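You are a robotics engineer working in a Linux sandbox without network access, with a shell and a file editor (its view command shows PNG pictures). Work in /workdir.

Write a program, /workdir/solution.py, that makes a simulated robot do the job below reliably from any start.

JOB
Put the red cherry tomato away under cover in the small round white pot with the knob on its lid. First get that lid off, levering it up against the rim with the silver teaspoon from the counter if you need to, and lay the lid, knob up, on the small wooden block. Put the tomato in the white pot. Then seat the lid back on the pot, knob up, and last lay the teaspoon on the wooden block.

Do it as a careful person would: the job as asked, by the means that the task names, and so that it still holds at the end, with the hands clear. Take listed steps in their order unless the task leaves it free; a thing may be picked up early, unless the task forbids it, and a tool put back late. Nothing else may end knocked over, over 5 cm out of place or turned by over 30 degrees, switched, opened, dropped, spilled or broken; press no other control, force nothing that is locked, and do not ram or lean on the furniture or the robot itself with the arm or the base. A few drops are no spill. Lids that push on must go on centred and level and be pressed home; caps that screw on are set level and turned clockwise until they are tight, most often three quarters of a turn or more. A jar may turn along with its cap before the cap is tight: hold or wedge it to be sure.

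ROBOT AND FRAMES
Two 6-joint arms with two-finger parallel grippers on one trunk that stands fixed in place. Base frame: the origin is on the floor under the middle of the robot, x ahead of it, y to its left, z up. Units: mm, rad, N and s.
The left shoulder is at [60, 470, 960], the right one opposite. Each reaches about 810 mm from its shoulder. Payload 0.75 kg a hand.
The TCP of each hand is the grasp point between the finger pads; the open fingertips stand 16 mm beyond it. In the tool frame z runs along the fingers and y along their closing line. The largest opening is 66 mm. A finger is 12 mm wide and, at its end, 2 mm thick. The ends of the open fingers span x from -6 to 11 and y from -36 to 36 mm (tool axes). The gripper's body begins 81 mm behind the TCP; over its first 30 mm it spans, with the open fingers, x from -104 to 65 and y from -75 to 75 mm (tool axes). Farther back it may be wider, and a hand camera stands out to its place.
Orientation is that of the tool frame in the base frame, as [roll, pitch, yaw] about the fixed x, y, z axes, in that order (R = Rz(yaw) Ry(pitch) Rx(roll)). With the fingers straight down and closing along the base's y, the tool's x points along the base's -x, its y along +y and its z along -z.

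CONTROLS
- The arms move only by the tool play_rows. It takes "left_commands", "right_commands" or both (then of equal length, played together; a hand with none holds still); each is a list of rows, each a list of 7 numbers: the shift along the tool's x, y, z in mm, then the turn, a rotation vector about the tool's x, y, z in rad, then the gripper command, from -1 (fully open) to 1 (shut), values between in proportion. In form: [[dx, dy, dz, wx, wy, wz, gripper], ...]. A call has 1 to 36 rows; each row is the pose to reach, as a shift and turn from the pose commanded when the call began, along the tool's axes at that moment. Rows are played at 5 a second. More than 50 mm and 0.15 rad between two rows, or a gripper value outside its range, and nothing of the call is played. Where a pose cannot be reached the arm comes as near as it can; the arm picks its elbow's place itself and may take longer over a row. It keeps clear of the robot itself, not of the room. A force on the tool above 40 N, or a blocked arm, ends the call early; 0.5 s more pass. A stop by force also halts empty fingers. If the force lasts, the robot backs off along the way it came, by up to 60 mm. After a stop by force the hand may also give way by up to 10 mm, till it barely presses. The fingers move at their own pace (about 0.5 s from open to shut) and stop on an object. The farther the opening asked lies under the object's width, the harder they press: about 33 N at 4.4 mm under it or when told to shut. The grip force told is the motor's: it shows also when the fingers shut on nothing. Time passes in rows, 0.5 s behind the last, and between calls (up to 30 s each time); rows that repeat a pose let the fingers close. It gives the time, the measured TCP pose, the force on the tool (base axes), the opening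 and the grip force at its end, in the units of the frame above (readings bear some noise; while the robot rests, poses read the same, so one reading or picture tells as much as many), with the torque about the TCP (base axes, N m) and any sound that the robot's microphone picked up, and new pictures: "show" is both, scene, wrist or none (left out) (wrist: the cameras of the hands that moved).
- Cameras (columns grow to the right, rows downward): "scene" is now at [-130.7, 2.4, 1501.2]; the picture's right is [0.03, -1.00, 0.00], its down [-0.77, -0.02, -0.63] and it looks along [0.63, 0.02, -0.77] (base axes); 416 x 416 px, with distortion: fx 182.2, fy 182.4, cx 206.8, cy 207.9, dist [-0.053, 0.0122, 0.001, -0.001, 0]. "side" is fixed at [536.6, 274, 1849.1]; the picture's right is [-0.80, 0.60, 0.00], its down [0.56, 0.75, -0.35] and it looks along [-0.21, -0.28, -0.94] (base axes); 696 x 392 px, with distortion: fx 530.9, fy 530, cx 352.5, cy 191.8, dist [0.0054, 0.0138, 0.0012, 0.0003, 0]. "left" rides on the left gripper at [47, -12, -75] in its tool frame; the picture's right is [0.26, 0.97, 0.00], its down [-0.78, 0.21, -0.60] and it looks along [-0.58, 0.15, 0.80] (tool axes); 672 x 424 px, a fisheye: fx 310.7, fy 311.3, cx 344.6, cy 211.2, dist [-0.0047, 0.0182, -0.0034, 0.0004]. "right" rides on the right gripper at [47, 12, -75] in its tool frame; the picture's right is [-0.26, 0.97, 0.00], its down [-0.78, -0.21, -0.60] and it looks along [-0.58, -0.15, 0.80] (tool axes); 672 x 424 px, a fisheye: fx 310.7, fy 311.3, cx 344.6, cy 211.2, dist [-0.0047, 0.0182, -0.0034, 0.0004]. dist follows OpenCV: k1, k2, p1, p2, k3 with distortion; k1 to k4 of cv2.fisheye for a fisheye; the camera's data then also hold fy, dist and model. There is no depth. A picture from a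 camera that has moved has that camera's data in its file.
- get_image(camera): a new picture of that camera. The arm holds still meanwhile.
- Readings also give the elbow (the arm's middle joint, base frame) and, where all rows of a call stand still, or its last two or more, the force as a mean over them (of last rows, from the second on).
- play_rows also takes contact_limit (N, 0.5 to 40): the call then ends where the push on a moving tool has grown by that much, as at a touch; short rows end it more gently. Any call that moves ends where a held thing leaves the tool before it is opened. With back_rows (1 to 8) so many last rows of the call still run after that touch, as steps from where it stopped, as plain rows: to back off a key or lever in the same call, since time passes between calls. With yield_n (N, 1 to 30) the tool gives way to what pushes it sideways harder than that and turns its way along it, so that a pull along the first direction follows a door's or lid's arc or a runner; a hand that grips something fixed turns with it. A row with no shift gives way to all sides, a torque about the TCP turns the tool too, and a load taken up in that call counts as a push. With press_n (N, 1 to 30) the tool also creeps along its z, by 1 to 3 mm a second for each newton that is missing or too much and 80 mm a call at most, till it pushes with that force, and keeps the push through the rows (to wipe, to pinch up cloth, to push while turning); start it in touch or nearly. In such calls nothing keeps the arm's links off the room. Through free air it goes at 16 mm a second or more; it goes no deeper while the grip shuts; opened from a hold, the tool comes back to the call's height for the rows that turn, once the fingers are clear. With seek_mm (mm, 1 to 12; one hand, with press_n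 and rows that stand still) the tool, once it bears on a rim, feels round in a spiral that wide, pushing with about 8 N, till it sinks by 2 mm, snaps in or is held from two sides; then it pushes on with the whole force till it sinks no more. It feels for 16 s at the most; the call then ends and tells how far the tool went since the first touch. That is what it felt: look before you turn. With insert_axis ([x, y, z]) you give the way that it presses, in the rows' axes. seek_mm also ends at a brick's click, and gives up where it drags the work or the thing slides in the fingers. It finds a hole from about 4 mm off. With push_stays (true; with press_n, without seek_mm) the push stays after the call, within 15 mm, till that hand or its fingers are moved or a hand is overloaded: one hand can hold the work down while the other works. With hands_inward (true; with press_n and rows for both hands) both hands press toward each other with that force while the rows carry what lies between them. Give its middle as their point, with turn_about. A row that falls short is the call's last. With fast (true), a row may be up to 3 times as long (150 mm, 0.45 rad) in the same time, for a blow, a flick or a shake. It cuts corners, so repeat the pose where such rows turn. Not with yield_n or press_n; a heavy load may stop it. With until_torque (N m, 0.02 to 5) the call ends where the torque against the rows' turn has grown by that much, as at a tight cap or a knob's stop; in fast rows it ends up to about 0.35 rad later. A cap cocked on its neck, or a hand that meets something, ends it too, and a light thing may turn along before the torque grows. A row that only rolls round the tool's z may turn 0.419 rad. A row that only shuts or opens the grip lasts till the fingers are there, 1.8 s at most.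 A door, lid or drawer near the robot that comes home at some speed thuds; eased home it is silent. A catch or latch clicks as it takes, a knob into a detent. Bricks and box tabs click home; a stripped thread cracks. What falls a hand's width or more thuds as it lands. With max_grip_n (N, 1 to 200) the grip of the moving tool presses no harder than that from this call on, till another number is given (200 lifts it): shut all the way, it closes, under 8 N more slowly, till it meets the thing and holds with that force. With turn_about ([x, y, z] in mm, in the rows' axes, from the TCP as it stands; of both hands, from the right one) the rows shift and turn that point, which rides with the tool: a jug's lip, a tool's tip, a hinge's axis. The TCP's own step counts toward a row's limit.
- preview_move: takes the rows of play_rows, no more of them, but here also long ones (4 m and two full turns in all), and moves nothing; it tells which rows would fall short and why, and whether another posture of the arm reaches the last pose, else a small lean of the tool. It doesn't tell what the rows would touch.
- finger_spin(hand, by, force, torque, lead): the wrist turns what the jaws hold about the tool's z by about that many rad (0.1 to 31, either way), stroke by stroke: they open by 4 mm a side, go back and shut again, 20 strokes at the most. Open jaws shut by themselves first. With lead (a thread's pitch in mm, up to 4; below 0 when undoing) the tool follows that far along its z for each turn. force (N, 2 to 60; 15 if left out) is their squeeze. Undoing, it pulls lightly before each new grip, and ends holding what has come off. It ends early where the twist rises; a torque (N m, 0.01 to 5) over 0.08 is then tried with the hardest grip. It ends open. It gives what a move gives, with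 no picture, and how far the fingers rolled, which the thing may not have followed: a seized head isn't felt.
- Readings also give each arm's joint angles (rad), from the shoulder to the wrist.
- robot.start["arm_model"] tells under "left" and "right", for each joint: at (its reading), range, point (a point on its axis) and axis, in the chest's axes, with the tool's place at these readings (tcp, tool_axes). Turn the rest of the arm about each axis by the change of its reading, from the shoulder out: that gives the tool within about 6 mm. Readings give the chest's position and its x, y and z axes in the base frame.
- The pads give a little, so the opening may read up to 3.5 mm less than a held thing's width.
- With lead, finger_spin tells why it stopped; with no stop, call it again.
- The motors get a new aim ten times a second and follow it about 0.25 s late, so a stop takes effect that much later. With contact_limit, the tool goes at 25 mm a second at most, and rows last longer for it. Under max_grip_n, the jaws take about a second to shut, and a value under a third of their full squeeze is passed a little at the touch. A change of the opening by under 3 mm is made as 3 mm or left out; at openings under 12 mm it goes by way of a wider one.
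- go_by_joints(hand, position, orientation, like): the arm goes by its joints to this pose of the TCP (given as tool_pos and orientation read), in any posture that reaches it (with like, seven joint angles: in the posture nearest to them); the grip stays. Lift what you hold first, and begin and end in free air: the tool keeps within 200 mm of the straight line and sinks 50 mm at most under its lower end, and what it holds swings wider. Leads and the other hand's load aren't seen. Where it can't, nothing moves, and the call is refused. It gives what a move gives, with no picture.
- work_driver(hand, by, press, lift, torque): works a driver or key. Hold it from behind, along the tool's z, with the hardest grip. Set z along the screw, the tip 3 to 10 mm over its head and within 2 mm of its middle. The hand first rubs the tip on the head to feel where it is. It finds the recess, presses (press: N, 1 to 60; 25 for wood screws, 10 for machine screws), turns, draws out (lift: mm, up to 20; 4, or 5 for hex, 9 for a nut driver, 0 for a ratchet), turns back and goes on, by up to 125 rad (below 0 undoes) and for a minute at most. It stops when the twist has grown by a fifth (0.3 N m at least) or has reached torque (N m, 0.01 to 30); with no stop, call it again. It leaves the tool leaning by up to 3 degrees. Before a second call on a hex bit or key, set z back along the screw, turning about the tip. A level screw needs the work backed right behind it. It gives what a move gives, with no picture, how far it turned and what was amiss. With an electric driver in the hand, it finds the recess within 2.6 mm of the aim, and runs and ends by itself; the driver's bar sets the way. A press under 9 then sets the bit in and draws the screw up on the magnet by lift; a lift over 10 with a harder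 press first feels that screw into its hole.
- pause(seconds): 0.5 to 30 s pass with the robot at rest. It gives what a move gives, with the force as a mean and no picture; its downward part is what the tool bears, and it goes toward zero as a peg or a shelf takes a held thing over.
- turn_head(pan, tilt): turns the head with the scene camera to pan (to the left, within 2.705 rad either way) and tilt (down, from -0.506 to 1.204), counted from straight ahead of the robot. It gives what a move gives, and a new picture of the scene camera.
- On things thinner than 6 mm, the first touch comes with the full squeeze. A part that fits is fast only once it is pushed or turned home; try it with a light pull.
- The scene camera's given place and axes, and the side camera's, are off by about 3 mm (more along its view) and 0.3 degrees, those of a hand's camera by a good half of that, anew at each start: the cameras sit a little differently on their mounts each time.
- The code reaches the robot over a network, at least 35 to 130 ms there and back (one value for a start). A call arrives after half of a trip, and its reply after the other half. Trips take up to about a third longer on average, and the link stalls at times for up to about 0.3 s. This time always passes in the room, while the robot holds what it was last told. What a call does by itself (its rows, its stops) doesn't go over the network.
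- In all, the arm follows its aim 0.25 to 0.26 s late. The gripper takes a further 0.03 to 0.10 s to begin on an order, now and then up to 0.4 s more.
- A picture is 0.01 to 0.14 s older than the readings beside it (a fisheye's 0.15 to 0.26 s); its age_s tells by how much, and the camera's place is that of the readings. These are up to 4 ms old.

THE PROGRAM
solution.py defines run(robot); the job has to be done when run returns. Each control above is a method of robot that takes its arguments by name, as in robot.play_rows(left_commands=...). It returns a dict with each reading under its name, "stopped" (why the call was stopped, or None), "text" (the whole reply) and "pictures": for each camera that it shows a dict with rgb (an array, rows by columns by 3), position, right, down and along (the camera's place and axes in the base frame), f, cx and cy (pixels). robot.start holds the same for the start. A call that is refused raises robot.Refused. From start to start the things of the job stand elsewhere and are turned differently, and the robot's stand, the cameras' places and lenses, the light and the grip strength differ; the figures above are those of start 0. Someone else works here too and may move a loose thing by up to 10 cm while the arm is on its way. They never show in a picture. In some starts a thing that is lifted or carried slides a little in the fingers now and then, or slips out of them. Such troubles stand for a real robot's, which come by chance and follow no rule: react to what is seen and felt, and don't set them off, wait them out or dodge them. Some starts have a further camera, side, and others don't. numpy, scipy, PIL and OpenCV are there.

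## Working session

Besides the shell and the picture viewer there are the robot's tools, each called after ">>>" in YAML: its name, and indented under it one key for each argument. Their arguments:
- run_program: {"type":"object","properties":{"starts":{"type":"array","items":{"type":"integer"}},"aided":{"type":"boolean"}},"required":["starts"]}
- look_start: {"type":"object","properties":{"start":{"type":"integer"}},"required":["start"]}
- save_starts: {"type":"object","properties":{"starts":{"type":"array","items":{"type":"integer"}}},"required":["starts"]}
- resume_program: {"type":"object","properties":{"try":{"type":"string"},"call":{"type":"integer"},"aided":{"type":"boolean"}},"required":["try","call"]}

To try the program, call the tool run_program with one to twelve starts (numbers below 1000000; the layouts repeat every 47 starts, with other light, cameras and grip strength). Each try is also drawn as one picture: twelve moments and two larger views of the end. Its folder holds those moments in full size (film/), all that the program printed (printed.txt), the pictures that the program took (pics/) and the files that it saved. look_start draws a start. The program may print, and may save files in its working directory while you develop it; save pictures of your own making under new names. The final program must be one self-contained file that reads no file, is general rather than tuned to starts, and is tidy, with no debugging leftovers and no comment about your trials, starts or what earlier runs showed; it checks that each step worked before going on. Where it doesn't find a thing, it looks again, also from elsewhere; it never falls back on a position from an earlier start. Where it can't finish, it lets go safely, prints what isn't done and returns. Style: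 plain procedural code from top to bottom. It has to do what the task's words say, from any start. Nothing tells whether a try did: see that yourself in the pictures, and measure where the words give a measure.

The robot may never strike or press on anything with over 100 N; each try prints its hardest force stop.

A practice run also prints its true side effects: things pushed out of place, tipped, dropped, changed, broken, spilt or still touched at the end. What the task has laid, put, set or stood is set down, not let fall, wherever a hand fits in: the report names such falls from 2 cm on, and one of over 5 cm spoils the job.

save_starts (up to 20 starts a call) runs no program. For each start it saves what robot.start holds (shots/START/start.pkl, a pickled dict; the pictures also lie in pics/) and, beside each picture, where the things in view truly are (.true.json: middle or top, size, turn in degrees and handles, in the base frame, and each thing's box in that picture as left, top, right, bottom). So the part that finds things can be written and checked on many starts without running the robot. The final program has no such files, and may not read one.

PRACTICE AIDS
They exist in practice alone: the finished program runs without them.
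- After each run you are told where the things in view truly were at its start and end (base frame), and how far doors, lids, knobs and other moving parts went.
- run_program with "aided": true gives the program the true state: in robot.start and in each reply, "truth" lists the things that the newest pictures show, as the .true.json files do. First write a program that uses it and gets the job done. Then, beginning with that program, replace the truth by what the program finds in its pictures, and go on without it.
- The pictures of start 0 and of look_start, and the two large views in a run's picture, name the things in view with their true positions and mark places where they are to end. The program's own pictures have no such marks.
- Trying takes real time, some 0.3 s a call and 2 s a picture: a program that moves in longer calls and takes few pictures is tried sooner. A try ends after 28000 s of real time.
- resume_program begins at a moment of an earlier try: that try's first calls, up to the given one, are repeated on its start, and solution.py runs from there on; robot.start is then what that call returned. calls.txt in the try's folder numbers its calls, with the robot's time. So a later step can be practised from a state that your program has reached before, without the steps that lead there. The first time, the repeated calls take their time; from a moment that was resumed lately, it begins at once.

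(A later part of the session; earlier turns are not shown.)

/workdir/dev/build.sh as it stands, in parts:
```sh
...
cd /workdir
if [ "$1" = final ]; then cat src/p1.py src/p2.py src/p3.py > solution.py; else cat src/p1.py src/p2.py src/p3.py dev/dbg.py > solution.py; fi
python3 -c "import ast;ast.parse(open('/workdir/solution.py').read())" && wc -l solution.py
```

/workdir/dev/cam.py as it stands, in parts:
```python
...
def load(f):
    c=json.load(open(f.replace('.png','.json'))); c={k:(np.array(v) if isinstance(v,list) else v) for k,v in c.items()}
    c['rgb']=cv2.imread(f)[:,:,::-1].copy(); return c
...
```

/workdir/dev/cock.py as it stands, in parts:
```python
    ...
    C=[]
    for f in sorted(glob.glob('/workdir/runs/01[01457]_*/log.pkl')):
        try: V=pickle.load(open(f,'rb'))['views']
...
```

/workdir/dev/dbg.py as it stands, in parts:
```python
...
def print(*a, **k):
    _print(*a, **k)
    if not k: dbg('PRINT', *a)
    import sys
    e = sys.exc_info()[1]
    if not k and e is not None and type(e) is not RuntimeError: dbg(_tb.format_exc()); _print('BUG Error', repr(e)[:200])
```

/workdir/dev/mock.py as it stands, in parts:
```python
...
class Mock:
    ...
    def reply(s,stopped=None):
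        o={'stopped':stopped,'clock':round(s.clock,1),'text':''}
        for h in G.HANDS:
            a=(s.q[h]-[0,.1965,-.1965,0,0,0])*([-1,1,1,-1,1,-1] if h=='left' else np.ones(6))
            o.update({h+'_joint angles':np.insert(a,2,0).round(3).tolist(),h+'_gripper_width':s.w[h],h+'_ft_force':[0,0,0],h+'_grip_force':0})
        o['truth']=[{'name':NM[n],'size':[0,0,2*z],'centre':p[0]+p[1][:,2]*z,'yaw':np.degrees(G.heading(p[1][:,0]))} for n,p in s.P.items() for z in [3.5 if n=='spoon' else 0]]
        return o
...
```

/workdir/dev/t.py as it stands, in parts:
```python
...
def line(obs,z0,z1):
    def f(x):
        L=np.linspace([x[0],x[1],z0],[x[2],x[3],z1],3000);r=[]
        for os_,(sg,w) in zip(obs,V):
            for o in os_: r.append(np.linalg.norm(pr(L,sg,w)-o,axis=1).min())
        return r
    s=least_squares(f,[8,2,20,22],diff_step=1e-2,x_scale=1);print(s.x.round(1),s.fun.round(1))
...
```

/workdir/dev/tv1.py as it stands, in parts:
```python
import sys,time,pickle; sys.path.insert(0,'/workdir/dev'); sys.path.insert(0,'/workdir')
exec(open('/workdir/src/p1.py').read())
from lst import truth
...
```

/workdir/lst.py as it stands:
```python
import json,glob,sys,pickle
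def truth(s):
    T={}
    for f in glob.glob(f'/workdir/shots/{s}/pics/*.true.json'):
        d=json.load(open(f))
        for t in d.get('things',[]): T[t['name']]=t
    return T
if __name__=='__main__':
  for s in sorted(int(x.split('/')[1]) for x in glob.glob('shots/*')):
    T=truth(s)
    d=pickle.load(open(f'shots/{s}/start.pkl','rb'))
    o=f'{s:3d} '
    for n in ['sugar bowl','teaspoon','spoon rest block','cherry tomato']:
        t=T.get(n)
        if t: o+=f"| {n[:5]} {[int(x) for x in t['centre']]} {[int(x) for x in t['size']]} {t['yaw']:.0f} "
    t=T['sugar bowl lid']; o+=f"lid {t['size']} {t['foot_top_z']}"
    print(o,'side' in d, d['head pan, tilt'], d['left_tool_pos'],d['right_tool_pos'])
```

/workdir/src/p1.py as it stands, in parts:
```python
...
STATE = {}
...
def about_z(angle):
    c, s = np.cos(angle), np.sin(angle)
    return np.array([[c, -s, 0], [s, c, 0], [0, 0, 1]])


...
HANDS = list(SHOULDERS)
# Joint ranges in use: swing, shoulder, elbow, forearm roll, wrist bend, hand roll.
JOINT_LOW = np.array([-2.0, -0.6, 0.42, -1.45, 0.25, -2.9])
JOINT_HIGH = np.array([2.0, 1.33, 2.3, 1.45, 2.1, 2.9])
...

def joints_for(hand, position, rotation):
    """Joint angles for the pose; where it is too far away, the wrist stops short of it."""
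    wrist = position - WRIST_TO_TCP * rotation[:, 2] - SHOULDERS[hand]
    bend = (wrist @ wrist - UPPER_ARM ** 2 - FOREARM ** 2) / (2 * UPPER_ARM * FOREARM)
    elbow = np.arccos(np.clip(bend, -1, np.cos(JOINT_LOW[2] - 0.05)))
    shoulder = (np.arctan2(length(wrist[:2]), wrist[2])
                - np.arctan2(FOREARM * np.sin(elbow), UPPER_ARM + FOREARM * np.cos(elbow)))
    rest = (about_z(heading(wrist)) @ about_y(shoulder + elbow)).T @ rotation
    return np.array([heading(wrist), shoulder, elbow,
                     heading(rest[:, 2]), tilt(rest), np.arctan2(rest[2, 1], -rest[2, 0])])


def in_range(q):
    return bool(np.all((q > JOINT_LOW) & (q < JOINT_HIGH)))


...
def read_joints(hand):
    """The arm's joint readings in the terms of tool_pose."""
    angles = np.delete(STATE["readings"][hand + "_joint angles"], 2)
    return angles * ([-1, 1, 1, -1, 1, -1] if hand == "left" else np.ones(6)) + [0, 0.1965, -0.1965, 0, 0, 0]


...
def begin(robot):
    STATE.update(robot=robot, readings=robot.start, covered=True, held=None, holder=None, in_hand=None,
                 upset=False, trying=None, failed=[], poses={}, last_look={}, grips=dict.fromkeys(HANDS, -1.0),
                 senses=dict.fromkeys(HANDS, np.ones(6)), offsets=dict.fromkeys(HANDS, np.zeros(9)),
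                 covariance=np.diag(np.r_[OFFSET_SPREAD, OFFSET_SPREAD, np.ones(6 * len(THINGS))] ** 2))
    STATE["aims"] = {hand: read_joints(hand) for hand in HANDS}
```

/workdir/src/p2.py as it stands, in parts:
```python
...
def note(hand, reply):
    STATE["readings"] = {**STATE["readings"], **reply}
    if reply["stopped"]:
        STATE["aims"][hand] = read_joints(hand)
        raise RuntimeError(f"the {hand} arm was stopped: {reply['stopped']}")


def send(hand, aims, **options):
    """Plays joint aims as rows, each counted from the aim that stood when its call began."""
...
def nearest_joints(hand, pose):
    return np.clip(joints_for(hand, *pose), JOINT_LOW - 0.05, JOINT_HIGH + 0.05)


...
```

```bash
cd /workdir; awk -F'[][]' '$2+0>=122 && $2+0<=165' runs/018_start141/dbg.txt | grep -v "^.\{6\}   [a-z]* *q" | cut -c1-330 | sed 's/the force on the tool passed its limit at 40 N (the readings are from after the stop); the commanded pose is now the measured one//' | head -60
```

```text
[122]   move left n6 to [ 495.7  147.4 1027.2] e [-1.3  4.5 22.7] dq [  2 -47   9   8  -7  -2] s [ 1 -1 -1 -1  1  1] F [ -0.   1. -10.]
[124] VIEWS_AROUND
[125]   move left n16 to [ 290.   451.2 1155. ] e [-0.2  0.3 -1.7] dq [0 4 3 1 3 2] s [ 1 -1  1 -1  1  1] F [ 8. -2.  4.]
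[127] VIEW 42 scene
[127] PICK_UP spoon block
[127] CHOOSE spoon block 5.31 left lean 0 world 0 pad [18.  0.  0.] q [-0.61  1.04  0.48  0.    1.62 -0.18]
[128]   fingers left 30 -> 30.0 f 0.1
[129]   move left n15 to [ 488.9  164.7 1032. ] e [-0.1 -0.1 -0.8] dq [  0  -5  13   0 -10  -2] s [-1  1 -1  1  1  1] F [-26.  21. -13.]
[130] VIEW 43 left [ 488.7  164.6 1031.2] lean 0
[131]   move left n3 to [518.4 150.4 965.9] e [ 0.4  0.6 -0.8] dq [  1   7 -10   2   8  -2] s [ 1  1 -1  1 -1  1] F [-25.  19.  -7.]
[132] VIEW 44 left [518.8 151.1 965. ] lean 0
[132] TOUCH_DOWN left
[133]    STOPPED stopped in row 9 (left hand):  | clock: 263.7 left_tool_pos: [520.2, 144.9, 933.4] left_orientation: [3.074, 0.014, 2.702] left_ft_force: [-21.3, 17.0, -8.2] left_torque: [-0.25, -0.36
[133] PRINT laying the teaspoon on the block: the left arm was stopped: stopped in row 9 (left hand): 
[133] RECOVER
[134]   move left n6 to [517.  151.8 967.8] e [ 0.7 -1.  17.6] dq [  0 -26 -10  -2   0   0] s [ 1 -1 -1 -1  1  1] F [ -7.   4. -10.]
[136] PICK_UP spoon block
[136] CHOOSE spoon block 5.84 left lean 25 world 25 pad [18.  0.  3.] q [-0.76  0.83  0.91  0.43  1.26 -1.3 ]
[137]   fingers left 30 -> 30.0 f 0.0
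[138]    STOPPED stopped in row 3 (left hand):  | clock: 270.9 left_tool_pos: [511.1, 143.8, 982.1] left_orientation: [3.049, 0.056, 2.789] left_ft_force: [-27.0, 21.2, -10.4] left_torque: [-0.2, -0.36
[138] PRINT laying the teaspoon on the block: the left arm was stopped: stopped in row 3 (left hand): 
[138] RECOVER
[139]   move left n6 to [ 502.9  155.5 1012.1] e [ 0.4 -0.9  5.3] dq [ 0 -7 -5 -2 -3  7] s [-1 -1 -1  1  1  1] F [ 0.  0. -8.]
[141] PICK_UP spoon block
[141] CHOOSE spoon block 6.03 left lean 0 world 0 pad [18.  0.  0.] q [-0.61  1.03  0.49 -0.    1.62 -0.18]
[142]   fingers left 30 -> 30.0 f 0.0
[143]   move left n2 to [ 487.4  164.1 1032. ] e [ 1.2 -0.3 -0. ] dq [ 0  5 -8  1  1 -1] s [ 1 -1  1 -1  1  1] F [ 28. -22.   9.]
[144] VIEW 45 left [ 488.6  163.8 1032. ] lean 0
[145]   move left n3 to [518.5 150.5 965.7] e [ 0.3 -0.3 -0.9] dq [ -1  11 -17   1  11   2] s [ 1  1 -1 -1 -1  1] F [-27.  19.  -6.]
[146] VIEW 46 left [518.8 150.2 964.8] lean 0
[146] TOUCH_DOWN left
[147]    STOPPED stopped in row 7 (left hand):  | clock: 284.1 left_tool_pos: [518.9, 144.0, 948.3] left_orientation: [3.079, 0.017, 2.705] left_ft_force: [-24.9, 18.6, -8.8] left_torque: [-0.24, -0.28
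[147] PRINT laying the teaspoon on the block: the left arm was stopped: stopped in row 7 (left hand): 
[147] RECOVER
[148]   move left n6 to [513.7 153.5 980.9] e [ 0.5 -0.8  9.1] dq [  0 -14  -4  -2  -4  -2] s [ 1 -1 -1 -1  1 -1] F [-1.  1. -9.]
[150] PICK_UP spoon block
[150] CHOOSE spoon block 6.26 left lean 25 world 25 pad [0. 0. 3.] q [-0.79  0.78  1.01  0.44  1.23  1.79]
[151]   fingers left 30 -> 30.0 f 0.1
[152]    STOPPED stopped in row 3 (left hand):  | clock: 291.5 left_tool_pos: [511.1, 147.4, 985.9] left_orientation: [3.06, 0.03, 2.587] left_ft_force: [-22.9, 18.0, -9.7] left_torque: [-0.13, -0.37, 
[152] PRINT laying the teaspoon on the block: the left arm was stopped: stopped in row 3 (left hand): 
[152] RECOVER
[153]   move left n6 to [ 503.5  159.  1015.4] e [ 0.1 -0.1 14.7] dq [  0 -23  -7   0  -4  -8] s [-1 -1 -1  1  1  1] F [12. -9. -0.]
[155] PICK_UP spoon block
[155] CHOOSE spoon block 6.62 left lean 25 world 25 pad [18.  0.  3.] q [-0.76  0.83  0.91  0.43  1.26 -1.3 ]
[156]   fingers left 30 -> 30.0 f 0.2
[157]    STOPPED stopped in row 3 (left hand):  | clock: 298.6 left_tool_pos: [497.5, 151.9, 1026.7] left_orientation: [3.04, 0.075, 2.691] left_ft_force: [-26.9, 20.5, -13.7] left_torque: [-0.17, -0.4
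[157] PRINT laying the teaspoon on the block: the left arm was stopped: stopped in row 3 (left hand): 
[157] RECOVER
[158]   move left n6 to [ 489.3  163.4 1054.8] e [ 0.2 -0.8  4.4] dq [ 0 -6 -5 -3 -4  1] s [-1 -1 -1  1  1  1] F [ -2.  -0. -10.]
[161]   move left n15 to [ 290.   451.2 1155. ] e [1.2 0.1 0.2] dq [ 1  2 -2  0 -3  5] s [ 1 -1  1 -1  1  1] F [13. -3.  9.]
[162] PRINT not done: laying the teaspoon on the block
[162] END 309.4 cpu 28 {'left': array([ 32.,  -1.,  -2., -66.,   8.,  25.,  -2.,  -0.,  -1.]), 'right': array([ -3.,   3.,   2.,  17., -16., -25.,   1.,  -0.,   1.])}
```

```bash
cd /workdir; awk -F'[][]' '$2+0>=70 && $2+0<=90' runs/011_start47/dbg.txt | grep -v "^.\{6\}   [a-z]* *q" | cut -c1-330 | sed 's/the force on the tool passed its limit at 40 N (the readings are from after the stop); the commanded pose is now the measured one//' | head -40
```

```text
[ 70] VIEW 25 left [ 399.5   32.2 1014.2] lean 20
[ 71]   move left n4 to [399.3 -26.8 966.4] e [ 1.   1.3 -1.4] dq [ 1  3 -2  5  4  3] s [-1  1 -1  1  1 -1] F [-20.  27.  -8.]
[ 72] VIEW 26 left [400.3 -25.5 965. ] lean 20
[ 72] TOUCH_DOWN left
[ 73]   move left n7 to [399.5 -38.6 929.4] e [ 1.  -0.1  3.7] dq [  1   2 -17   1  13   1] s [-1  1  1 -1 -1  1] F [ 12. -16.  18.]
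[ 74]   fingers left 0 -> 10.4 f 21.1
[ 75]   move left n5 to [401.2 -39.4 957.7] e [ 0.3  0.5 -5.8] dq [-1  9 -1  6  2 -2] s [-1  1 -1  1  1 -1] F [-10.  15.  -3.]
[ 76] VIEW 27 left [401.4 -39.  951.9] lean 20
[ 76]    HOLD spoon q0.90 s0.40 grip pt [ 4.  -0.7 16. ] up [-0.375 -0.003 -0.927] tilt 2.2 at [400.8 -40.6 933.6] err [-0.2 -1.7  0.1] 0deg w 9.8
[ 76] LINE_UP spoon block
[ 77] VIEW 28 left [401.4 -39.  951.9] lean 20
[ 78]    STOPPED stopped in row 8 (left hand):  | clock: 153.7 left_tool_pos: [390.1, -15.2, 1025.2] left_orientation: [3.087, 0.284, 1.756] left_ft_force: [-20.5, 26.6, -12.8] left_torque: [-0.21, -0.
[ 78] PRINT laying the teaspoon on the block: the left arm was stopped: stopped in row 8 (left hand): 
[ 78] RECOVER
[ 79]   move left n6 to [ 384.6   -4.9 1058.5] e [-0.2 -0.3  6.3] dq [ -2   0 -21   4  10  -7] s [-1 -1 -1  1  1 -1] F [ -0.   1. -10.]
[ 81] LINE_UP spoon block
[ 82] VIEW 29 left [ 385.4   -4.7 1061.5] lean 18
[ 83]    STOPPED stopped in row 3 (left hand):  | clock: 159.6 left_tool_pos: [385.8, 0.2, 1058.3] left_orientation: [3.086, 0.28, 1.894] left_ft_force: [-19.5, 25.1, -14.0] left_torque: [-0.16, -0.24,
[ 83] PRINT laying the teaspoon on the block: the left arm was stopped: stopped in row 3 (left hand): 
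[ 83] RECOVER
[ 84]   move left n5 to [ 378.2   12.4 1087.7] e [-0.  -0.7  4.6] dq [ -1  11 -36   1  19   5] s [-1 -1 -1  1  1 -1] F [ -1.   1. -10.]
[ 86] LINE_UP spoon block
[ 87] VIEW 30 left [ 378.9   11.7 1087. ] lean 17
[ 88]   move left n15 to [ 391.9   79.3 1032.8] e [ 0.1 -2.  -0.3] dq [ -1   9 -14  -2   8   3] s [-1 -1  1  1 -1 -1] F [ 15. -23.   7.]
[ 89] VIEW 31 left [ 392.    77.2 1032.5] lean 22
[ 89]    HOLD spoon q0.89 s0.38 grip pt [ 6.   1.5 15.3] up [-0.394  0.012 -0.919] tilt 1.6 at [ 392.    78.6 1014.1] err [-2.9 -1.3  0.6] 0deg w 9.8
[ 90]   move left n6 to [439.9 201.5 994.9] e [ 1.3 -1.6 -1.5] dq [ 0  8 -7 -2 -1  4] s [ 1 -1  1  1 -1  1] F [ 13. -14.   1.]
```

```bash
cd /workdir; cat > /tmp/ff.py <<'E'
import pickle, glob, re, numpy as np
exec(open('/workdir/src/p1.py').read())
out=[]; names=[]
for i,d in enumerate(sorted(glob.glob('/workdir/runs/01[1-8]_start*'))):
    try:
        D = pickle.load(open(d+'/log.pkl','rb')); T=open(d+'/dbg.txt').read()
    except Exception as e: continue
    F = [np.array(m.split(), float) for m in re.findall(r'  move .* F \[(.*)\]', T)]
    for f,m in zip(F,D['moves']):
        q=m[1]; rad=(about_z(q[0]).T@f)
        out.append((int(d.split('start')[1])*2+(m[0]=='right'),*q, *rad, *m[3]))
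out=np.array(out); np.save('/tmp/ff.npy', out)
import cv2
img=np.full((500,1200,3),255,np.uint8)
rng=np.random.default_rng(0); col={k:tuple(int(c) for c in rng.integers(0,220,3)) for k in set(out[:,0])}
col[282]=(0,0,255); col[94]=(255,0,0)
for r in out:
    big = r[0] in (282,94)
    cv2.circle(img,(int((r[3]-0.3)*1000),int(250-np.sign(r[7])*np.linalg.norm(r[7:10])*6)),4 if big else 1,col[r[0]] if big else (90,90,90),-1)
for y in (-40,-30,-20,0,20,30,40): cv2.line(img,(0,250-y*6),(1200,250-y*6),(0,160,0),1)
for x in np.arange(0.4,1.5,0.1): cv2.putText(img,f"{x:.1f}",(int((x-0.3)*1000)-10,245),0,0.4,(0,0,0))
cv2.imwrite('/tmp/ff.png',img)
sc=[]
for k in set(out[:,0]):
    s=(out[:,0]==k)&(out[:,3]>0.6)&(out[:,3]<0.95)&(out[:,7]<-10)
    if s.sum()>=4: sc.append((round(np.percentile(np.linalg.norm(out[s,7:10],axis=1)*(0.45+0.7*out[s,3]),75),1),int(k//2),int(k%2)))
print(sorted(sc))
E
python3 /tmp/ff.py
```

```text
[(np.float64(19.1), 100, 0), (np.float64(21.8), 102, 1), (np.float64(22.2), 15, 1), (np.float64(22.6), 144, 0), (np.float64(22.7), 103, 0), (np.float64(22.9), 98, 1), (np.float64(23.1), 53, 0), (np.float64(23.3), 147, 0), (np.float64(23.4), 97, 0), (np.float64(23.5), 101, 0), (np.float64(23.5), 153, 0), (np.float64(23.7), 56, 0), (np.float64(23.7), 96, 1), (np.float64(23.7), 99, 0), (np.float64(23.9), 102, 0), (np.float64(24.0), 19, 0), (np.float64(24.0), 95, 0), (np.float64(24.0), 144, 1), (np.float64(24.6), 59, 0), (np.float64(24.7), 2, 0), (np.float64(24.8), 101, 1), (np.float64(25.1), 148, 0), (np.float64(25.3), 5, 0), (np.float64(25.4), 95, 1), (np.float64(25.4), 103, 1), (np.float64(25.5), 99, 1), (np.float64(25.7), 18, 0), (np.float64(25.8), 11, 0), (np.float64(25.8), 96, 0), (np.float64(25.9), 98, 0), (np.float64(25.9), 143, 0), (np.float64(26.4), 145,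 0), (np.float64(26.7), 104, 1), (np.float64(26.8), 8, 0), (np.float64(26.8), 56, 1), (np.float64(27.0), 15, 0), (np.float64(27.0), 104, 0), (np.float64(27.0), 156, 0), (np.float64(27.1), 47, 0), (np.float64(27.6), 94, 0), (np.float64(28.6), 141, 0), (np.float64(28.7), 0, 0)]
```

View /tmp/ff.png

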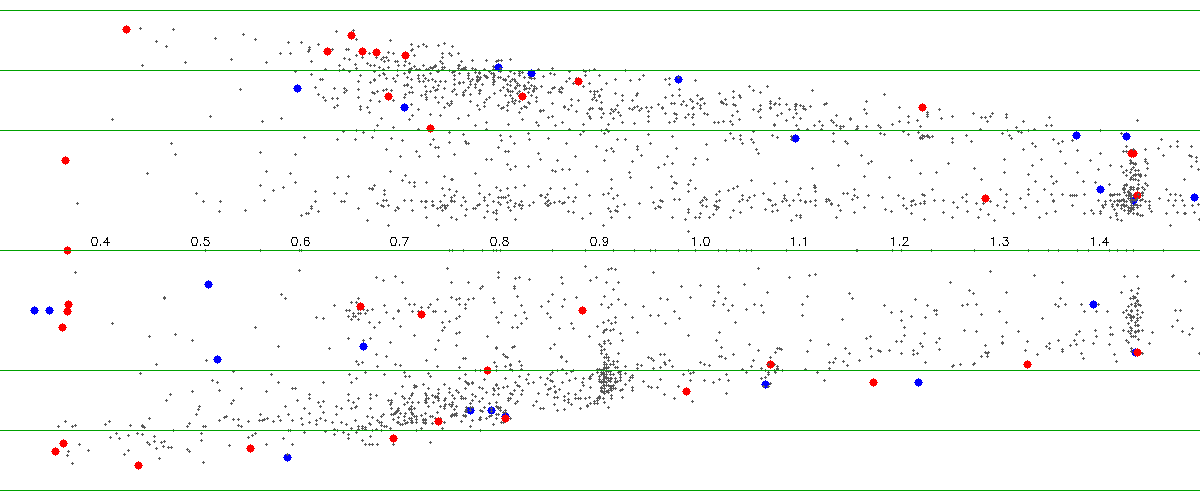

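```bash
cd /workdir; cat dev/feas.py; echo; cat dev/feas2.py; echo; cat dev/mock.py | head -150
```

```text
"""Planner-level feasibility over random layouts with shoves. usage: feas.py first last [shove]"""
import sys,types,time,numpy as np
np.set_printoptions(suppress=True,precision=0)
G=types.ModuleType('g'); exec(''.join(open(f'/workdir/src/{p}.py').read() for p in ('p1','p2','p3')),G.__dict__); S=G.STATE
def pts(n,p): return p[0]+np.concatenate(G.SHAPES[n])@p[1].T
def layout(k,shove):
    q=np.random.default_rng(k); pot=np.array([q.uniform(405,575),q.uniform(0,135),915.])
    if pot[0]>520: pot[1]=q.uniform(0,80)
    P={'pot':(pot,np.eye(3)),'crock':(pot+[160,-210,0],np.eye(3))}; S.update(poses=P,held=None,covered=False,failed=[],holder=None)
    front=S['front']=min(452,pot[0]-q.uniform(110,142)); inside=lambda n,p: p[0][0]>front+{'spoon':28,'tomato':40,'block':50,'pot':60}[n] and pts(n,p)[:,0].min()>front-(18 if n=='spoon' else 5)
    for n,lo,hi,c in(('block',(-75,138),(40,225),25),('spoon',(-115,-182),(-43,-37),28),('tomato',(-90,-400),(70,-114),30)):
        while 1:
            p=(pot+np.r_[q.uniform(lo,hi),0],G.about_z(q.uniform(0,6.28)))
            if G.clearance(pts(n,p))>c and inside(n,p) and p[0][0]<560: P[n]=p; break
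    if shove:
        n=['spoon','tomato','pot','block'][k%4]; old=P.pop(n)
        for _ in range(200):
            a=q.uniform(0,6.28); p=(old[0]+q.uniform(40,100)*np.array([np.cos(a),np.sin(a),0]),G.about_z(q.uniform(-.5,.5))@old[1])
            if G.clearance(pts(n,p))>15 and inside(n,p): old=p; break
        P[n]=old
    S['covered']=True
def bring(name,goal):
    log=[]
    for _ in range(4):
        pose=G.pose_of(name); cost,*hold=G.choose_hold(name,pose,goal)
        if cost==np.inf: return None,log+['unreachable']
        log.append(f"{hold[0][0]}{180-np.degrees(G.tilt(hold[1][1])):.0f}@{pose[0][:2]}{np.degrees(G.heading(pose[1][:,0])):.0f}")
        t=G.compose(G.frame_of(name,pose,hold[0]),hold[1]); S.update(held=name,holder=hold[0],in_hand=G.compose(G.inverse(t),G.squared_up(pose,t)) if name=='spoon' else G.inverse(hold[1])); S['poses'].pop(name,None); S['covered']&=name!='lid'
        c,t=G.easiest(hold[0],G.goal_poses(name,goal,hold[0],S['in_hand']),name,(goal,))
        if c<np.inf: S['held']=None; return G.compose(t,S['in_hand']),log
        try: t=G.stopover(name,goal)
        except RuntimeError: return None,log+['no spot']
        p=G.compose(t,S['in_hand']); S['poses'][name]=(np.r_[p[0][:2],915.],G.about_z(G.heading(p[1][:,0]))); S['held']=None
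    return None,log+['loop']
if __name__=='__main__':
    import os
    if 'FL' in os.environ: G.GRIPS['spoon']['far lean']=float(os.environ['FL'])
    shove=len(sys.argv)>3; relays={}; worst=0
    for k in range(int(sys.argv[1]),int(sys.argv[2])):
        layout(k,shove)
        for name,goal in(('lid','block'),('tomato','pot'),('lid','pot'),('spoon','block')):
            t0=time.time(); p,log=bring(name,goal); worst=max(worst,time.time()-t0)
            if p is None: print(k,name,goal,'pot',S['poses']['pot'][0][:2],'block',S['poses']['block'][0][:2],'front',round(S['front']),log[:3],log[-1],flush=True); break
            if len(log)>1: relays[name,len(log)]=relays.get((name,len(log)),0)+1
            if goal=='block': S['poses'][name]=p
            S['covered']=name=='lid' and goal=='pot'
    print(relays,'worst time',round(worst,1))

"""Spoon step on the real layouts with the spoon shoved. usage: feas2.py first last"""
import sys; sys.path[:0]=['/workdir','/workdir/dev']
from feas import *
from lst import truth
FR=[348,398,298,348,348,348,398,298,348,348,448,348,298,348,348,298,348,298,298,298]
NM={'pot':'sugar bowl','block':'spoon rest block','spoon':'teaspoon'}
n=0; st={}
for k in range(int(sys.argv[1]),int(sys.argv[2])):
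    L=[10,1,6,0,3,4,5,8,9,11,13,14,16,10,1,6,7,12,15,10][k%20]; T=truth(L); q=np.random.default_rng(k)
    P={a:(np.r_[T[b]['centre'][:2],915.],G.about_z(np.radians(T[b]['yaw']))) for a,b in NM.items()}
    P['crock']=(np.array([FR[L]+302,{298:-171,348:-150,398:-179,448:-209}[FR[L]],915.]),np.eye(3))
    if 'salt crock' in T: P['crock']=(np.r_[T['salt crock']['centre'][:2],915.],np.eye(3))
    old=P.pop('spoon'); S.update(poses=P,held=None,covered=True,failed=[],holder=None,front=FR[L])
    for _ in range(500):
        a=q.uniform(0,6.28); p=(old[0]+q.uniform(50,100)*np.array([np.cos(a),np.sin(a),0]),old[1])
        if G.clearance(pts('spoon',p))>8 and p[0][0]>FR[L]+25 and pts('spoon',p)[:,0].min()>FR[L]-20: break
    P['spoon']=p; r,log=bring('spoon','block'); st[len(log) if r else 0]=st.get(len(log) if r else 0,0)+1
    if r is None: print(k,'L',L,p[0][:2],round(T['teaspoon']['yaw']),log[:3],log[-1],flush=True)
print(st)

"""Kinematic stand-in for the robot, to exercise the program's logic offline.  usage: mock.py starts [seed] [trouble]"""
import sys,os,time,pickle,types,traceback; sys.path.insert(0,'/workdir')
import numpy as np, cv2
from lst import truth
from scipy.spatial.transform import Rotation
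SRC=''.join(open(f'/workdir/src/{p}.py').read() for p in ('p1','p2','p3'))
G=types.ModuleType('g'); exec(SRC,G.__dict__)
NM={'pot':'sugar bowl','block':'spoon rest block','tomato':'cherry tomato','spoon':'teaspoon','crock':'salt crock','lid':'sugar bowl lid'}
COL={'pot':(245,245,245),'lid':(250,250,250),'block':(232,190,120),'tomato':(200,52,25),'spoon':(190,190,197),'crock':(200,25,35)}
class Refused(Exception): pass
class Mock:
    Refused=Refused
    def __init__(s,start,seed,trouble):
        s.rng=r=np.random.default_rng(seed); s.trouble=trouble; d=pickle.load(open(f'/workdir/shots/{start%20}/start.pkl','rb')); T=truth(start%20)
        s.P={n:(np.r_[T[NM[n]]['centre'][:2],915.],G.about_z(np.radians(T[NM[n]]['yaw']))) for n in NM if NM[n] in T}
        s.P.setdefault('crock',(s.P['pot'][0]+[160,-210,0],np.eye(3)))
        if start>=100:
            q=np.random.default_rng(start); pot=np.array([q.uniform(405,575),q.uniform(0,135),915.])
            if pot[0]>520: pot[1]=q.uniform(0,80)
            s.P={'pot':(pot,np.eye(3)),'crock':(pot+[160,-210,0],np.eye(3))}
            for n,lo,hi,c in(('block',(-75,138),(40,225),25),('spoon',(-115,-182),(-43,-37),28),('tomato',(-90,-400),(70,-114),30)):
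                while 1:
                    p=(pot+np.r_[q.uniform(lo,hi),0],G.about_z(q.uniform(0,6.28))); pts=p[0]+np.concatenate(G.SHAPES[n])@p[1].T
                    G.STATE.update(poses=s.P,held=None,covered=False)
                    if G.clearance(pts)>c and pts[:,0].min()>pot[0]-165 and p[0][0]<560: s.P[n]=p; break
        s.P['lid']=(s.P['pot'][0]+[0,0,58],np.eye(3)); s.P0=dict(s.P); s.front=min(s.P['pot'][0][0]-115,s.P['spoon'][0][0]-28,s.P['tomato'][0][0]-30)
        s.off={h:r.normal(size=6)*G.OFFSET_SPREAD[:6]*.8 for h in G.HANDS}
        G.STATE['readings']=d; s.q={h:G.read_joints(h) for h in G.HANDS}; s.aim=dict(s.q); s.w={h:66. for h in G.HANDS}
        s.cam={c:{k:v for k,v in p.items() if k!='rgb'} for c,p in d['pictures'].items()}; s.size={c:np.asarray(p['rgb']).shape for c,p in d['pictures'].items()}
        s.mount={h:G.compose(G.inverse(G.tool_pose(h,s.q[h])),(np.array(s.cam[h]['position']),np.array([s.cam[h][k] for k in('right','down','along')]).T)) for h in G.HANDS}
        s.held=None; s.clock=0; s.events=[]; s.moved=0; s.slips=0; s.start=s.reply(); s.start['pictures']={}
    def tool(s,h): return G.tool_pose(h,s.q[h]+s.off[h])
    def reply(s,stopped=None):
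        o={'stopped':stopped,'clock':round(s.clock,1),'text':''}
        for h in G.HANDS:
            a=(s.q[h]-[0,.1965,-.1965,0,0,0])*([-1,1,1,-1,1,-1] if h=='left' else np.ones(6))
            o.update({h+'_joint angles':np.insert(a,2,0).round(3).tolist(),h+'_gripper_width':s.w[h],h+'_ft_force':[0,0,0],h+'_grip_force':0})
        o['truth']=[{'name':NM[n],'size':[0,0,2*z],'centre':p[0]+p[1][:,2]*z,'yaw':np.degrees(G.heading(p[1][:,0]))} for n,p in s.P.items() for z in [3.5 if n=='spoon' else 0]]
        return o
    def floor(s,n,p):
        d=G.length((p-s.P['pot'][0])[:2]); l=abs((p-s.P['block'][0])@s.P['block'][1])
        if n=='tomato' and d<34 and not s.covered(): return 923
        if n=='lid' and d<25: return 973 if d<3 else 980
        return 955 if l[0]<70 and l[1]<40 else 915
    def covered(s): return G.length(s.P['lid'][0]-s.P['pot'][0]-[0,0,58])<10
    def drop(s,slip=False):
        n=s.held[1]; p,R=s.P[n]; s.held=None; p=p.copy()
        if slip and n=='tomato' and s.floor(n,p)!=923: p[:2]+=s.rng.normal(size=2)*30; p[0]=max(p[0],s.P0['spoon'][0][0]-40)
        z=s.floor(n,p); d=(p-s.P['pot'][0])*[1,1,0]; need={'lid':86,'tomato':61,'spoon':60}[n]
        if z in(915,955) and G.length(d)<need: p=p+G.unit(d)*(need-G.length(d)); z=s.floor(n,p)
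        if z==973: p[:2]=s.P['pot'][0][:2]
        if z==923: p[:2]=s.P['pot'][0][:2]+14*G.unit(s.rng.normal(size=2))
        if p[2]-z>(45 if z==923 else 20) or slip: s.events.append(f"{'slip' if slip else 'FALL'} {n} {p[2]-z:.0f}->{z}")
        s.P[n]=(np.r_[p[:2],z],G.about_z(G.heading(R[:,0]))); 
    def move(s,h,aim):
        s.aim[h]=aim; q0=s.q[h]
        s.q[h]=np.clip(q0,aim-G.friction_lag(aim,np.ones(6)),aim-G.friction_lag(aim,-np.ones(6))) 
        for _ in range(40):
            t=s.tool(h); low=G.hand_points(t,s.w[h])[:,2].min()-915
            if s.held and s.held[0]==h:
                n=s.held[1]; s.P[n]=G.compose(t,s.held[2]); low=min(low,s.P[n][0][2]-s.floor(n,s.P[n][0])+(9 if n=='tomato' else 0))
            if low>-.2: break
            s.q[h]=s.q[h]-[0,.001,0,0,0,0]
        G.STATE.update(poses={k:v for k,v in s.P.items() if k in('pot','block','crock')},held=None,covered=False)
        if G.clearance(G.hand_points(t,s.w[h])+[0,0,4],('pot',) if s.w[h]<40 and G.length((t[0]-s.P['pot'][0])[:2])<35 else ())==0 and 'BUMP' not in s.events[-1:]: s.events.append('BUMP'); s.bump=(h,t[0].round().tolist(),float(s.w[h]),s.held and s.held[1],round(s.clock))
        return G.length(s.q[h]-q0)>1e-3
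    def play_rows(s,left_commands=None,right_commands=None,max_grip_n=None):
        h='left' if left_commands else 'right'; rows=np.array(left_commands or right_commands); base=G.tool_pose(h,s.aim[h]); last=np.zeros(7)
        assert 1<=len(rows)<=36
        for row in rows:
            if G.length(row[:3]-last[:3])>50 or G.length(G.turn_vector(G.turn(last[3:6]).T@G.turn(row[3:6])))>.15: raise Refused('row too long')
            last=row
        for row in rows:
            s.clock+=.2; moving=s.move(h,G.joints_for(h,*G.compose(base,(row[:3],G.turn(row[3:6]))))); w=33*(1-row[6]); t=s.tool(h)
            mine=s.held and s.held[0]==h
            if mine and w>s.w[h]: s.drop()
            elif mine:
                if moving and s.slips<2 and s.P[s.held[1]][0][2]>s.floor(s.held[1],t[0])+10 and s.rng.random()<s.trouble*.012:
                    s.drop(True); s.slips+=1; s.w[h]=0.; s.aim[h]=s.q[h]; return s.reply('the held thing left the tool')
                continue
            elif w<s.w[h]:
                for n,wd in(('lid',18.5),('tomato',27.5),('spoon',9.5)):
                    g=(s.P[n][0]+G.GRIPS[n]['height']*G.UP-t[0])@t[1]
                    if w<wd<s.w[h] and (abs(g[0]-2)<8 or n=="spoon" and abs(((t[0]+17*t[1][:,2]-s.P[n][0])@s.P[n][1])[1])<8 and abs(((t[0]+17*t[1][:,2]-s.P[n][0])@s.P[n][1])[0])<65) and (n=='spoon' or abs(g[1])<s.w[h]/2) and (t[0][2]+17*t[1][2,2]-s.P[n][0][2]<8 if n=="spoon" else 0<g[2]<16):
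                        s.P[n]=G.squared_up(s.P[n],t) if n=='spoon' else s.P[n]; g=(s.P[n][0]+G.GRIPS[n]['height']*G.UP-t[0])@t[1]; s.P[n]=(s.P[n][0]-g[1]*t[1][:,1],s.P[n][1]); s.held=(h,n,G.compose(G.inverse(t),s.P[n])); w=wd
            s.w[h]=w
            if moving and s.moved<2 and s.rng.random()<s.trouble*.002: s.shove()
        s.clock+=.7
        return s.reply()
    def shove(s):
        n=s.rng.choice(['pot','block','tomato','spoon']); d=np.r_[s.rng.uniform(-70,70,2),0]
        if s.P[n][0][2]!=915 or s.held and s.held[1]==n or min(G.length(s.tool(h)[0]-s.P[n][0]-e) for h in G.HANDS for e in(0,d))<130: return
        G.STATE.update(poses={k:v for k,v in s.P.items() if k!=n and v[0][2]==915},held=None,covered=False)
        pts=s.P[n][0]+d+np.concatenate(G.SHAPES[n])@s.P[n][1].T
        if G.clearance(pts)<15 or pts[:,0].min()<s.P0['spoon'][0][0]-70 or pts[:,1].max()>340: return
        for k in ('lid','tomato','spoon'):
            if k!=n and not(s.held and s.held[1]==k) and s.P[k][0][2]in{'pot':(923,973),'block':(955,)}.get(n,()): s.P[k]=(s.P[k][0]+d,s.P[k][1])
        s.P[n]=(s.P[n][0]+d,s.P[n][1]); s.moved+=1; s.events.append(f'moved {n} {d[:2].round()}')
    def go_by_joints(s,hand,position,orientation):
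        s.move(hand,G.joints_for(hand,np.array(position),Rotation.from_euler('xyz',orientation).as_matrix())); s.clock+=2; return s.reply()
    def get_image(s,camera):
        c=dict(s.cam[camera]); v={'dist':np.zeros(5),'model':'radial','fy':c['f'],**c}
        if camera in G.HANDS:
            e,A=G.compose(G.tool_pose(camera,s.q[camera]),s.mount[camera]); c.update(position=e,right=A[:,0],down=A[:,1],along=A[:,2])
            v['eye'],v['axes']=G.compose(s.tool(camera),s.mount[camera])
        else: v['eye'],v['axes']=np.array(c['position'])+[2,-2,1],np.array([c['right'],c['down'],c['along']]).T
        H,W,_=s.size[camera]; im=np.full((2*H,2*W,3),(60,65,62),np.uint8); items=[]
        def px(p): return ((G.project(v,p)+.25)*2*16).clip(-3e4,6e4).astype(np.int32)
        if camera=='scene': cv2.fillConvexPoly(im,cv2.convexHull(px(G.lattice((150,s.front),np.arange(-400,400,50),[879]))),(170,170,170),cv2.LINE_AA,4)
        def add(pts,col,d=None):
            if ((pts-v['eye'])@v['axes'][:,2]).min()>1: items.append((d or G.length(pts.mean(0)-v['eye']),px(pts),col))
        for n,(p,R) in s.P.items():
            d=G.length(p-v['eye'])-(p[2]-915)*2
            if n=='tomato' and p[2]==923: continue
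            for part in G.SHAPES[n]:
                if n in('block','spoon'):
                    hull=part[G.ConvexHull(part).vertices] if 0 else part; part=np.concatenate([part,G.fill(part[::max(1,len(part)//12)],6)])
                add(p+part@R.T,COL[n],d)
            if n=='pot':
                add(p+G.lathe([(34.5,65)]),(175,175,175),d-.1)
                t=s.P['tomato'][0]+[0,0,13.6]; k=(980-t[2])/(v['eye'][2]-t[2]+1e-9); m=t+k*(v['eye']-t)
                if t[2]==936.6 and G.length((m-p)[:2])<36: add(s.P['tomato'][0]+G.SHAPES['tomato'][0],COL['tomato'],d-.2)
        for h in G.HANDS:
            t=s.tool(h)
            for part in G.FINGER:
                for f in G.both_fingers(G.fill(part,4),s.w[h]): add(t[0]+f@t[1].T,(45,45,45),-500 if h==camera else None)
        for d,p,col in sorted(items,key=lambda i:-i[0]): cv2.fillConvexPoly(im,cv2.convexHull(p),col,cv2.LINE_AA,4)
        c['rgb']=cv2.GaussianBlur(cv2.resize(im,(W,H),interpolation=cv2.INTER_AREA),(3,3),.6); s.clock+=.2
        return {**s.reply(),'pictures':{camera:c}}
    def verdict(s):
        z={n:float(s.P[n][0][2]) for n in('lid','tomato','spoon')}
        return 'OK  ' if z=={'lid':973,'tomato':923,'spoon':955} and not s.held else f'FAIL {z}'
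if __name__=='__main__':
    seed=int(sys.argv[2]) if len(sys.argv)>2 else 0; trouble=float(sys.argv[3]) if len(sys.argv)>3 else 0
    for st in eval(f'np.r_[{sys.argv[1]}]'):
        os.makedirs(f'/tmp/mock/m{st}',exist_ok=True); os.chdir(f'/tmp/mock/m{st}')
        M=types.ModuleType('m'); out=[]; M.print=lambda *a,**k: print(*a,**k) if k else out.append(' '.join(map(str,a)))
        exec(compile(SRC+open('/workdir/dev/dbg.py').read()+(open(os.environ['EXTRA']).read() if 'EXTRA' in os.environ else ''),'solution.py','exec'),M.__dict__)
        r=Mock(st,seed*100+st,trouble); t0=time.time(); M.run(r)
        out=[o for o in out if 'held thing left' not in o]
        if r.events[-1:]==['BUMP'] and r.bump[2]==30 and r.bump[3] is None and r.events.count('BUMP')==1: r.events.pop(); r.bump=''
        if r.verdict()[0]=='O' and not out and not any(e[:4] in('BUMP','FALL') for e in r.events): print(st,end=' ',flush=True); os.remove('log.pkl'); continue
        print(); print(st,r.verdict(),f'{r.clock:.0f}s real {time.time()-t0:.0f}',r.events,getattr(r,'bump',''),[o[-330:] if 'Error' in o else o.split(': ',1)[-1][-45:] for o in out][:8],flush=True)
```

```bash
cd /workdir; (time python3 dev/feas.py 0 80 s > /tmp/f_042.txt 2>&1) 2>&1 | grep real & 
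mkdir -p /tmp/v6/src /tmp/v6/dev; cp src/*.py /tmp/v6/src/; sed -i 's/-0.6, 0.42,/-0.6, 0.58,/' /tmp/v6/src/p1.py; sed 's#/workdir/src#/tmp/v6/src#' dev/feas.py > /tmp/v6/dev/feas.py; python3 /tmp/v6/dev/feas.py 0 80 s > /tmp/f_058.txt 2>&1; wait; cut -c1-220 /tmp/f_042.txt; echo; cut -c1-220 /tmp/f_058.txt
```

```text
real	3m36.795s
14 spoon block pot [484.  36.] block [545. 242.] front 409 ['r45@[483. -58.]-154', 'r45@[ 469. -140.]-75', 'r45@[ 469. -140.]-75'] loop
30 spoon block pot [408.  32.] block [438. 264.] front 332 ['r35@[373. -88.]-128', 'r35@[ 392. -120.]-90', 'r35@[ 392. -120.]-90'] loop
46 spoon block pot [490.  31.] block [490. 223.] front 429 ['r35@[ 467. -124.]-57', 'r35@[ 469. -140.]-75', 'r35@[ 469. -140.]-75'] loop
{('spoon', 2): 23, ('tomato', 2): 5} worst time 32.6

14 spoon block pot [484.  36.] block [545. 242.] front 409 ['r45@[483. -58.]-154', 'r45@[ 469. -140.]-75', 'r45@[ 469. -140.]-75'] loop
30 spoon block pot [408.  32.] block [438. 264.] front 332 ['r35@[373. -88.]-128', 'r35@[ 392. -140.]-90', 'r35@[ 392. -140.]-90'] loop
46 spoon block pot [490.  31.] block [490. 223.] front 429 ['r35@[ 467. -124.]-57', 'r35@[ 469. -140.]-75', 'r35@[ 469. -140.]-75'] loop
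{('spoon', 2): 23, ('tomato', 2): 17} worst time 29.8
```

```bash
cd /workdir; python3 - <<'E'
import re
p='src/p1.py'; s=open(p).read()
s=s.replace('''def joints_for(hand, position, rotation):
    """Joint angles for the pose; where it is too far away, the wrist stops short of it."""''','''def joints_for(hand, position, rotation, least_bend=0.0):
    """Joint angles for the pose; where it is too far away for the elbow's least bend, the wrist stops short."""''')
s=s.replace("np.cos(JOINT_LOW[2] - 0.05)))","np.cos(least_bend)))")
s=s.replace("return bool(np.all((q > JOINT_LOW) & (q < JOINT_HIGH)))",'return bool(np.all((q > JOINT_LOW) & (q < JOINT_HIGH))) and q[2] > STATE["least_bend"]')
s=s.replace('''                 upset=False, trying=None, failed=[], poses={}, last_look={}, grips=dict.fromkeys(HANDS, -1.0),
''','''                 upset=False, trying=None, failed=[], least_bend=JOINT_LOW[2], poses={}, last_look={},
                 grips=dict.fromkeys(HANDS, -1.0),
''')
open(p,'w').write(s)
p='src/p2.py'; s=open(p).read()
s=s.replace('''        STATE["aims"][hand] = read_joints(hand)
        raise''','''        STATE["aims"][hand] = read_joints(hand)
        if "force" in reply["stopped"] and read_joints(hand)[2] < 0.6:
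            # Near full stretch, the joints' friction alone can read as a large force.
            STATE["least_bend"] = 0.62
        raise''')
s=s.replace("np.clip(joints_for(hand, *pose), JOINT_LOW",'np.clip(joints_for(hand, *pose, STATE["least_bend"] - 0.05), JOINT_LOW')
open(p,'w').write(s)
E
sed -i "s/S=G.STATE$/S=G.STATE; S['least_bend']=float(__import__('os').environ.get('LB',0.42))/" dev/feas.py
for s in 145 153; do echo == $s; n=$(grep -n "INDUCED DROP spoon" runs/018_start$s/dbg.txt | cut -d: -f1); tail -n +$n runs/018_start$s/dbg.txt | grep -v "  move \|   pot \|   lid  \|  block " | cut -c1-170 | head -70; done
```

```text
== 145
[120] INDUCED DROP spoon 76 [ 417.  163. 1053.]
[120] PRINT laying the teaspoon on the block: the left arm was stopped: induced drop
[120] RECOVER
[121]   fingers left 20 -> 20.1 f 0.1
[124] VIEWS_AROUND
[127] VIEW 42 scene
[127]    spoon  q0.78 s1.00 at [338.9 326.5 915. ] err [-82.1 147.5 -39.5] 34deg 
[127] PICK_UP spoon block
[127] CHOOSE spoon block 0.25 left lean 0 world 0 pad [0. 0. 0.] q [-0.48  0.15  1.88  0.    1.12  1.08]
[128]   fingers left 30 -> 30.0 f 0.1
[130] VIEW 43 left [ 338.5  362.6 1033.7] lean 0
[131] VIEW 44 scene
[131]    spoon  q0.78 s1.00 at [338.8 327.8 915. ] err [-82.2 148.8 -39.5] 34deg 
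[133] VIEW 45 left [339.5 326.1 970. ] lean 1
[134] VIEW 46 scene
[134]    spoon  q0.79 s1.00 at [338.7 327.9 915. ] err [-82.3 148.9 -39.5] 34deg 
[134] TOUCH_DOWN left
[136]   fingers left 0 -> 0.0 f 17.6
[136] PRINT laying the teaspoon on the block: the fingers have missed the spoon
[136] RECOVER
[137]   fingers left 20 -> 18.2 f 0.0
[140] VIEWS_AROUND
[143] VIEW 47 scene
[143]    spoon  q0.78 s1.00 at [338.8 328.6 915. ] err [-82.2 149.6 -39.5] 34deg 
[143] PICK_UP spoon block
[143] CHOOSE spoon block 0.35 left lean 0 world 0 pad [0. 0. 0.] q [-0.46  0.14  1.89  0.    1.12 -2.04]
[144]   fingers left 30 -> 30.0 f 0.1
[146] VIEW 48 left [ 339.   293.  1034.1] lean 1
[146]    spoon  q0.62 s0.70 at [350.2 346.9 915. ] err [-70.8 167.9 -39.5] 37deg 
[148] VIEW 49 left [350.7 348.1 969.7] lean 0
[149] VIEW 50 scene
[149]    spoon  q0.77 s1.00 at [347.  343.7 914.9] err [-74.  164.7 -39.6] 37deg 
[149] TOUCH_DOWN left
[151]   fingers left 0 -> 8.4 f 21.9
[153] VIEW 51 left [346.8 344.  955. ] lean 1
[153] PRINT laying the teaspoon on the block: the spoon has slipped out of the fingers
[153] RECOVER
[154]   fingers left 20 -> 20.1 f 0.1
[157] VIEWS_AROUND
[160] VIEW 52 scene
[160]    spoon  q0.78 s1.00 at [339.3 267.6 915. ] err [-81.7  88.6 -39.5] 35deg 
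[160] PICK_UP spoon block
[160] CHOOSE spoon block 0.37 left lean 0 world 0 pad [0. 0. 0.] q [-0.62  0.24  1.77  0.    1.14 -2.21]
[161]   fingers left 30 -> 30.0 f 0.0
[163] VIEW 53 left [ 339.7  232.  1032.9] lean 0
[164] VIEW 54 scene
[164]    spoon  q0.78 s1.00 at [339.2 267.6 915. ] err [-81.8  88.6 -39.5] 35deg 
[166] VIEW 55 left [340.4 269.8 967. ] lean 0
[166]    spoon  q0.66 s0.59 at [358.5 330.5 915.2] err [-62.5 151.5 -39.3] 29deg 
[166] CHOOSE spoon block 0.34 left lean 0 world 0 pad [0. 0. 0.] q [-0.43  0.19  1.82  0.    1.13 -1.92]
[167]   fingers left 30 -> 30.0 f 0.1
[169] VIEW 56 left [ 356.   295.4 1032.3] lean 0
[170] VIEW 57 scene
[170]    spoon  q0.77 s1.00 at [357.4 330.4 915.2] err [-63.6 151.4 -39.3] 30deg 
[172] VIEW 58 left [357.5 331.2 967.9] lean 1
[173] VIEW 59 scene
[173]    spoon  q0.77 s1.00 at [356.3 330.1 915.2] err [-64.7 151.1 -39.3] 30deg 
[173] TOUCH_DOWN left
[175]   fingers left 0 -> 26.6 f 21.8
[175] PRINT laying the teaspoon on the block: the fingers have missed the spoon
[175] RECOVER
[176]   fingers left 47 -> 44.5 f 0.1
[179] VIEWS_AROUND
[182] VIEW 60 scene
[182]    spoon  q0.78 s1.00 at [338.9 327.3 915. ] err [-82.1 148.3 -39.5] 34deg 
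[182] PICK_UP spoon block
[182] CHOOSE spoon block 1.26 left lean 0 world 0 pad [0. 0. 0.] q [-0.48  0.15  1.88  0.    1.12  1.09]
[183]   fingers left 30 -> 29.6 f 0.0
[185] VIEW 61 left [ 339.4  362.  1033.9] lean 1
[186] VIEW 62 scene
== 153
[117] INDUCED DROP spoon 71 [394. -20. 958.]
[117] PRINT laying the teaspoon on the block: the left arm was stopped: induced drop
[117] RECOVER
[118]   fingers left 20 -> 20.0 f 0.1
[121] VIEWS_AROUND
[124] VIEW 42 scene
[124]    spoon  q0.86 s1.00 at [407.8 177.2 915. ] err [ 28.8   1.2 -27.5] tt24 -12deg 
[124] PICK_UP spoon block
[124] PRINT laying the teaspoon on the block: no hand can reach the spoon
[124] RECOVER
[126] PICK_UP spoon block
[126] PRINT laying the teaspoon on the block: no hand can reach the spoon
[126] RECOVER
[128] PICK_UP spoon block
[128] PRINT laying the teaspoon on the block: no hand can reach the spoon
[128] RECOVER
[130] PICK_UP spoon block
[130] PRINT laying the teaspoon on the block: no hand can reach the spoon
[130] RECOVER
[132] PICK_UP spoon block
[132] PRINT laying the teaspoon on the block: no hand can reach the spoon
[132] RECOVER
[134] PRINT not done: laying the teaspoon on the block
[134] END 238.6 cpu 23 {'left': array([ -5.,   6., -10.,  43., -16.,   7.,   0.,   1.,  -1.]), 'right': array([0., 0., 0., 0., 0., 0., 0., 0., 0.])}
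```

```bash
cd /workdir; cat dev/sheet.py; python3 dev/sheet.py runs/018_start145 /tmp/a.png 3 1 42 43 48 49 55 58 2>&1 | tail -3
```

```text
import sys,pickle,cv2,numpy as np
# usage: sheet.py run out ncols scale [ids]
run,out,nc,sc=sys.argv[1],sys.argv[2],int(sys.argv[3]),float(sys.argv[4])
ims=[]
def one(run,i,D):
    v=D['views'][i]; im=cv2.imdecode(v['png'],1)[:,:,::-1].copy()
    k=min(672/im.shape[1],424/im.shape[0])*sc
    im=cv2.resize(im,None,fx=k,fy=k,interpolation=cv2.INTER_AREA if k<1 else cv2.INTER_CUBIC)
    for n,px,ok in v['fits']:
        for p in px:
            if np.all(abs(p)<5000): cv2.circle(im,tuple(((p+.5)*k-.5).round().astype(int).tolist()),0 if sc<1.2 else 1,(0,255,0) if ok else (255,0,255),-1)
    c=np.zeros((int(424*sc)+1,int(672*sc)+1,3),np.uint8); c[:im.shape[0],:im.shape[1]]=im
    cv2.putText(c,f"{run[:14]} {i} {v['camera'][0]}",(4,14),0,.45,(0,255,255)); return c
if run=='-':
    for a in sys.argv[5:]:
        r,ids=a.split(':'); D=pickle.load(open(f'/workdir/runs/{r}/log.pkl','rb'))
        ims+=[one(r,int(i),D) for i in ids.split(',')]
else:
    D=pickle.load(open(f'/workdir/runs/{run}/log.pkl','rb'))
    ims=[one(run,i,D) for i in ([int(a) for a in sys.argv[5:]] or range(len(D['views'])))]
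while len(ims)%nc: ims.append(0*ims[0])
cv2.imwrite(out,np.vstack([np.hstack(ims[i:i+nc]) for i in range(0,len(ims),nc)]))
    D=pickle.load(open(f'/workdir/runs/{run}/log.pkl','rb'))
                  ~~~~^^^^^^^^^^^^^^^^^^^^^^^^^^^^^^^^^^^^^
FileNotFoundError: [Errno 2] No such file or directory: '/workdir/runs/runs/018_start145/log.pkl'
```

```bash
cd /workdir; python3 dev/sheet.py - /tmp/a.png 3 0.9 018_start145:42,43,48,55 018_start153:42 018_start147:40 2>&1 | tail -3
```

```text
(no output)
```

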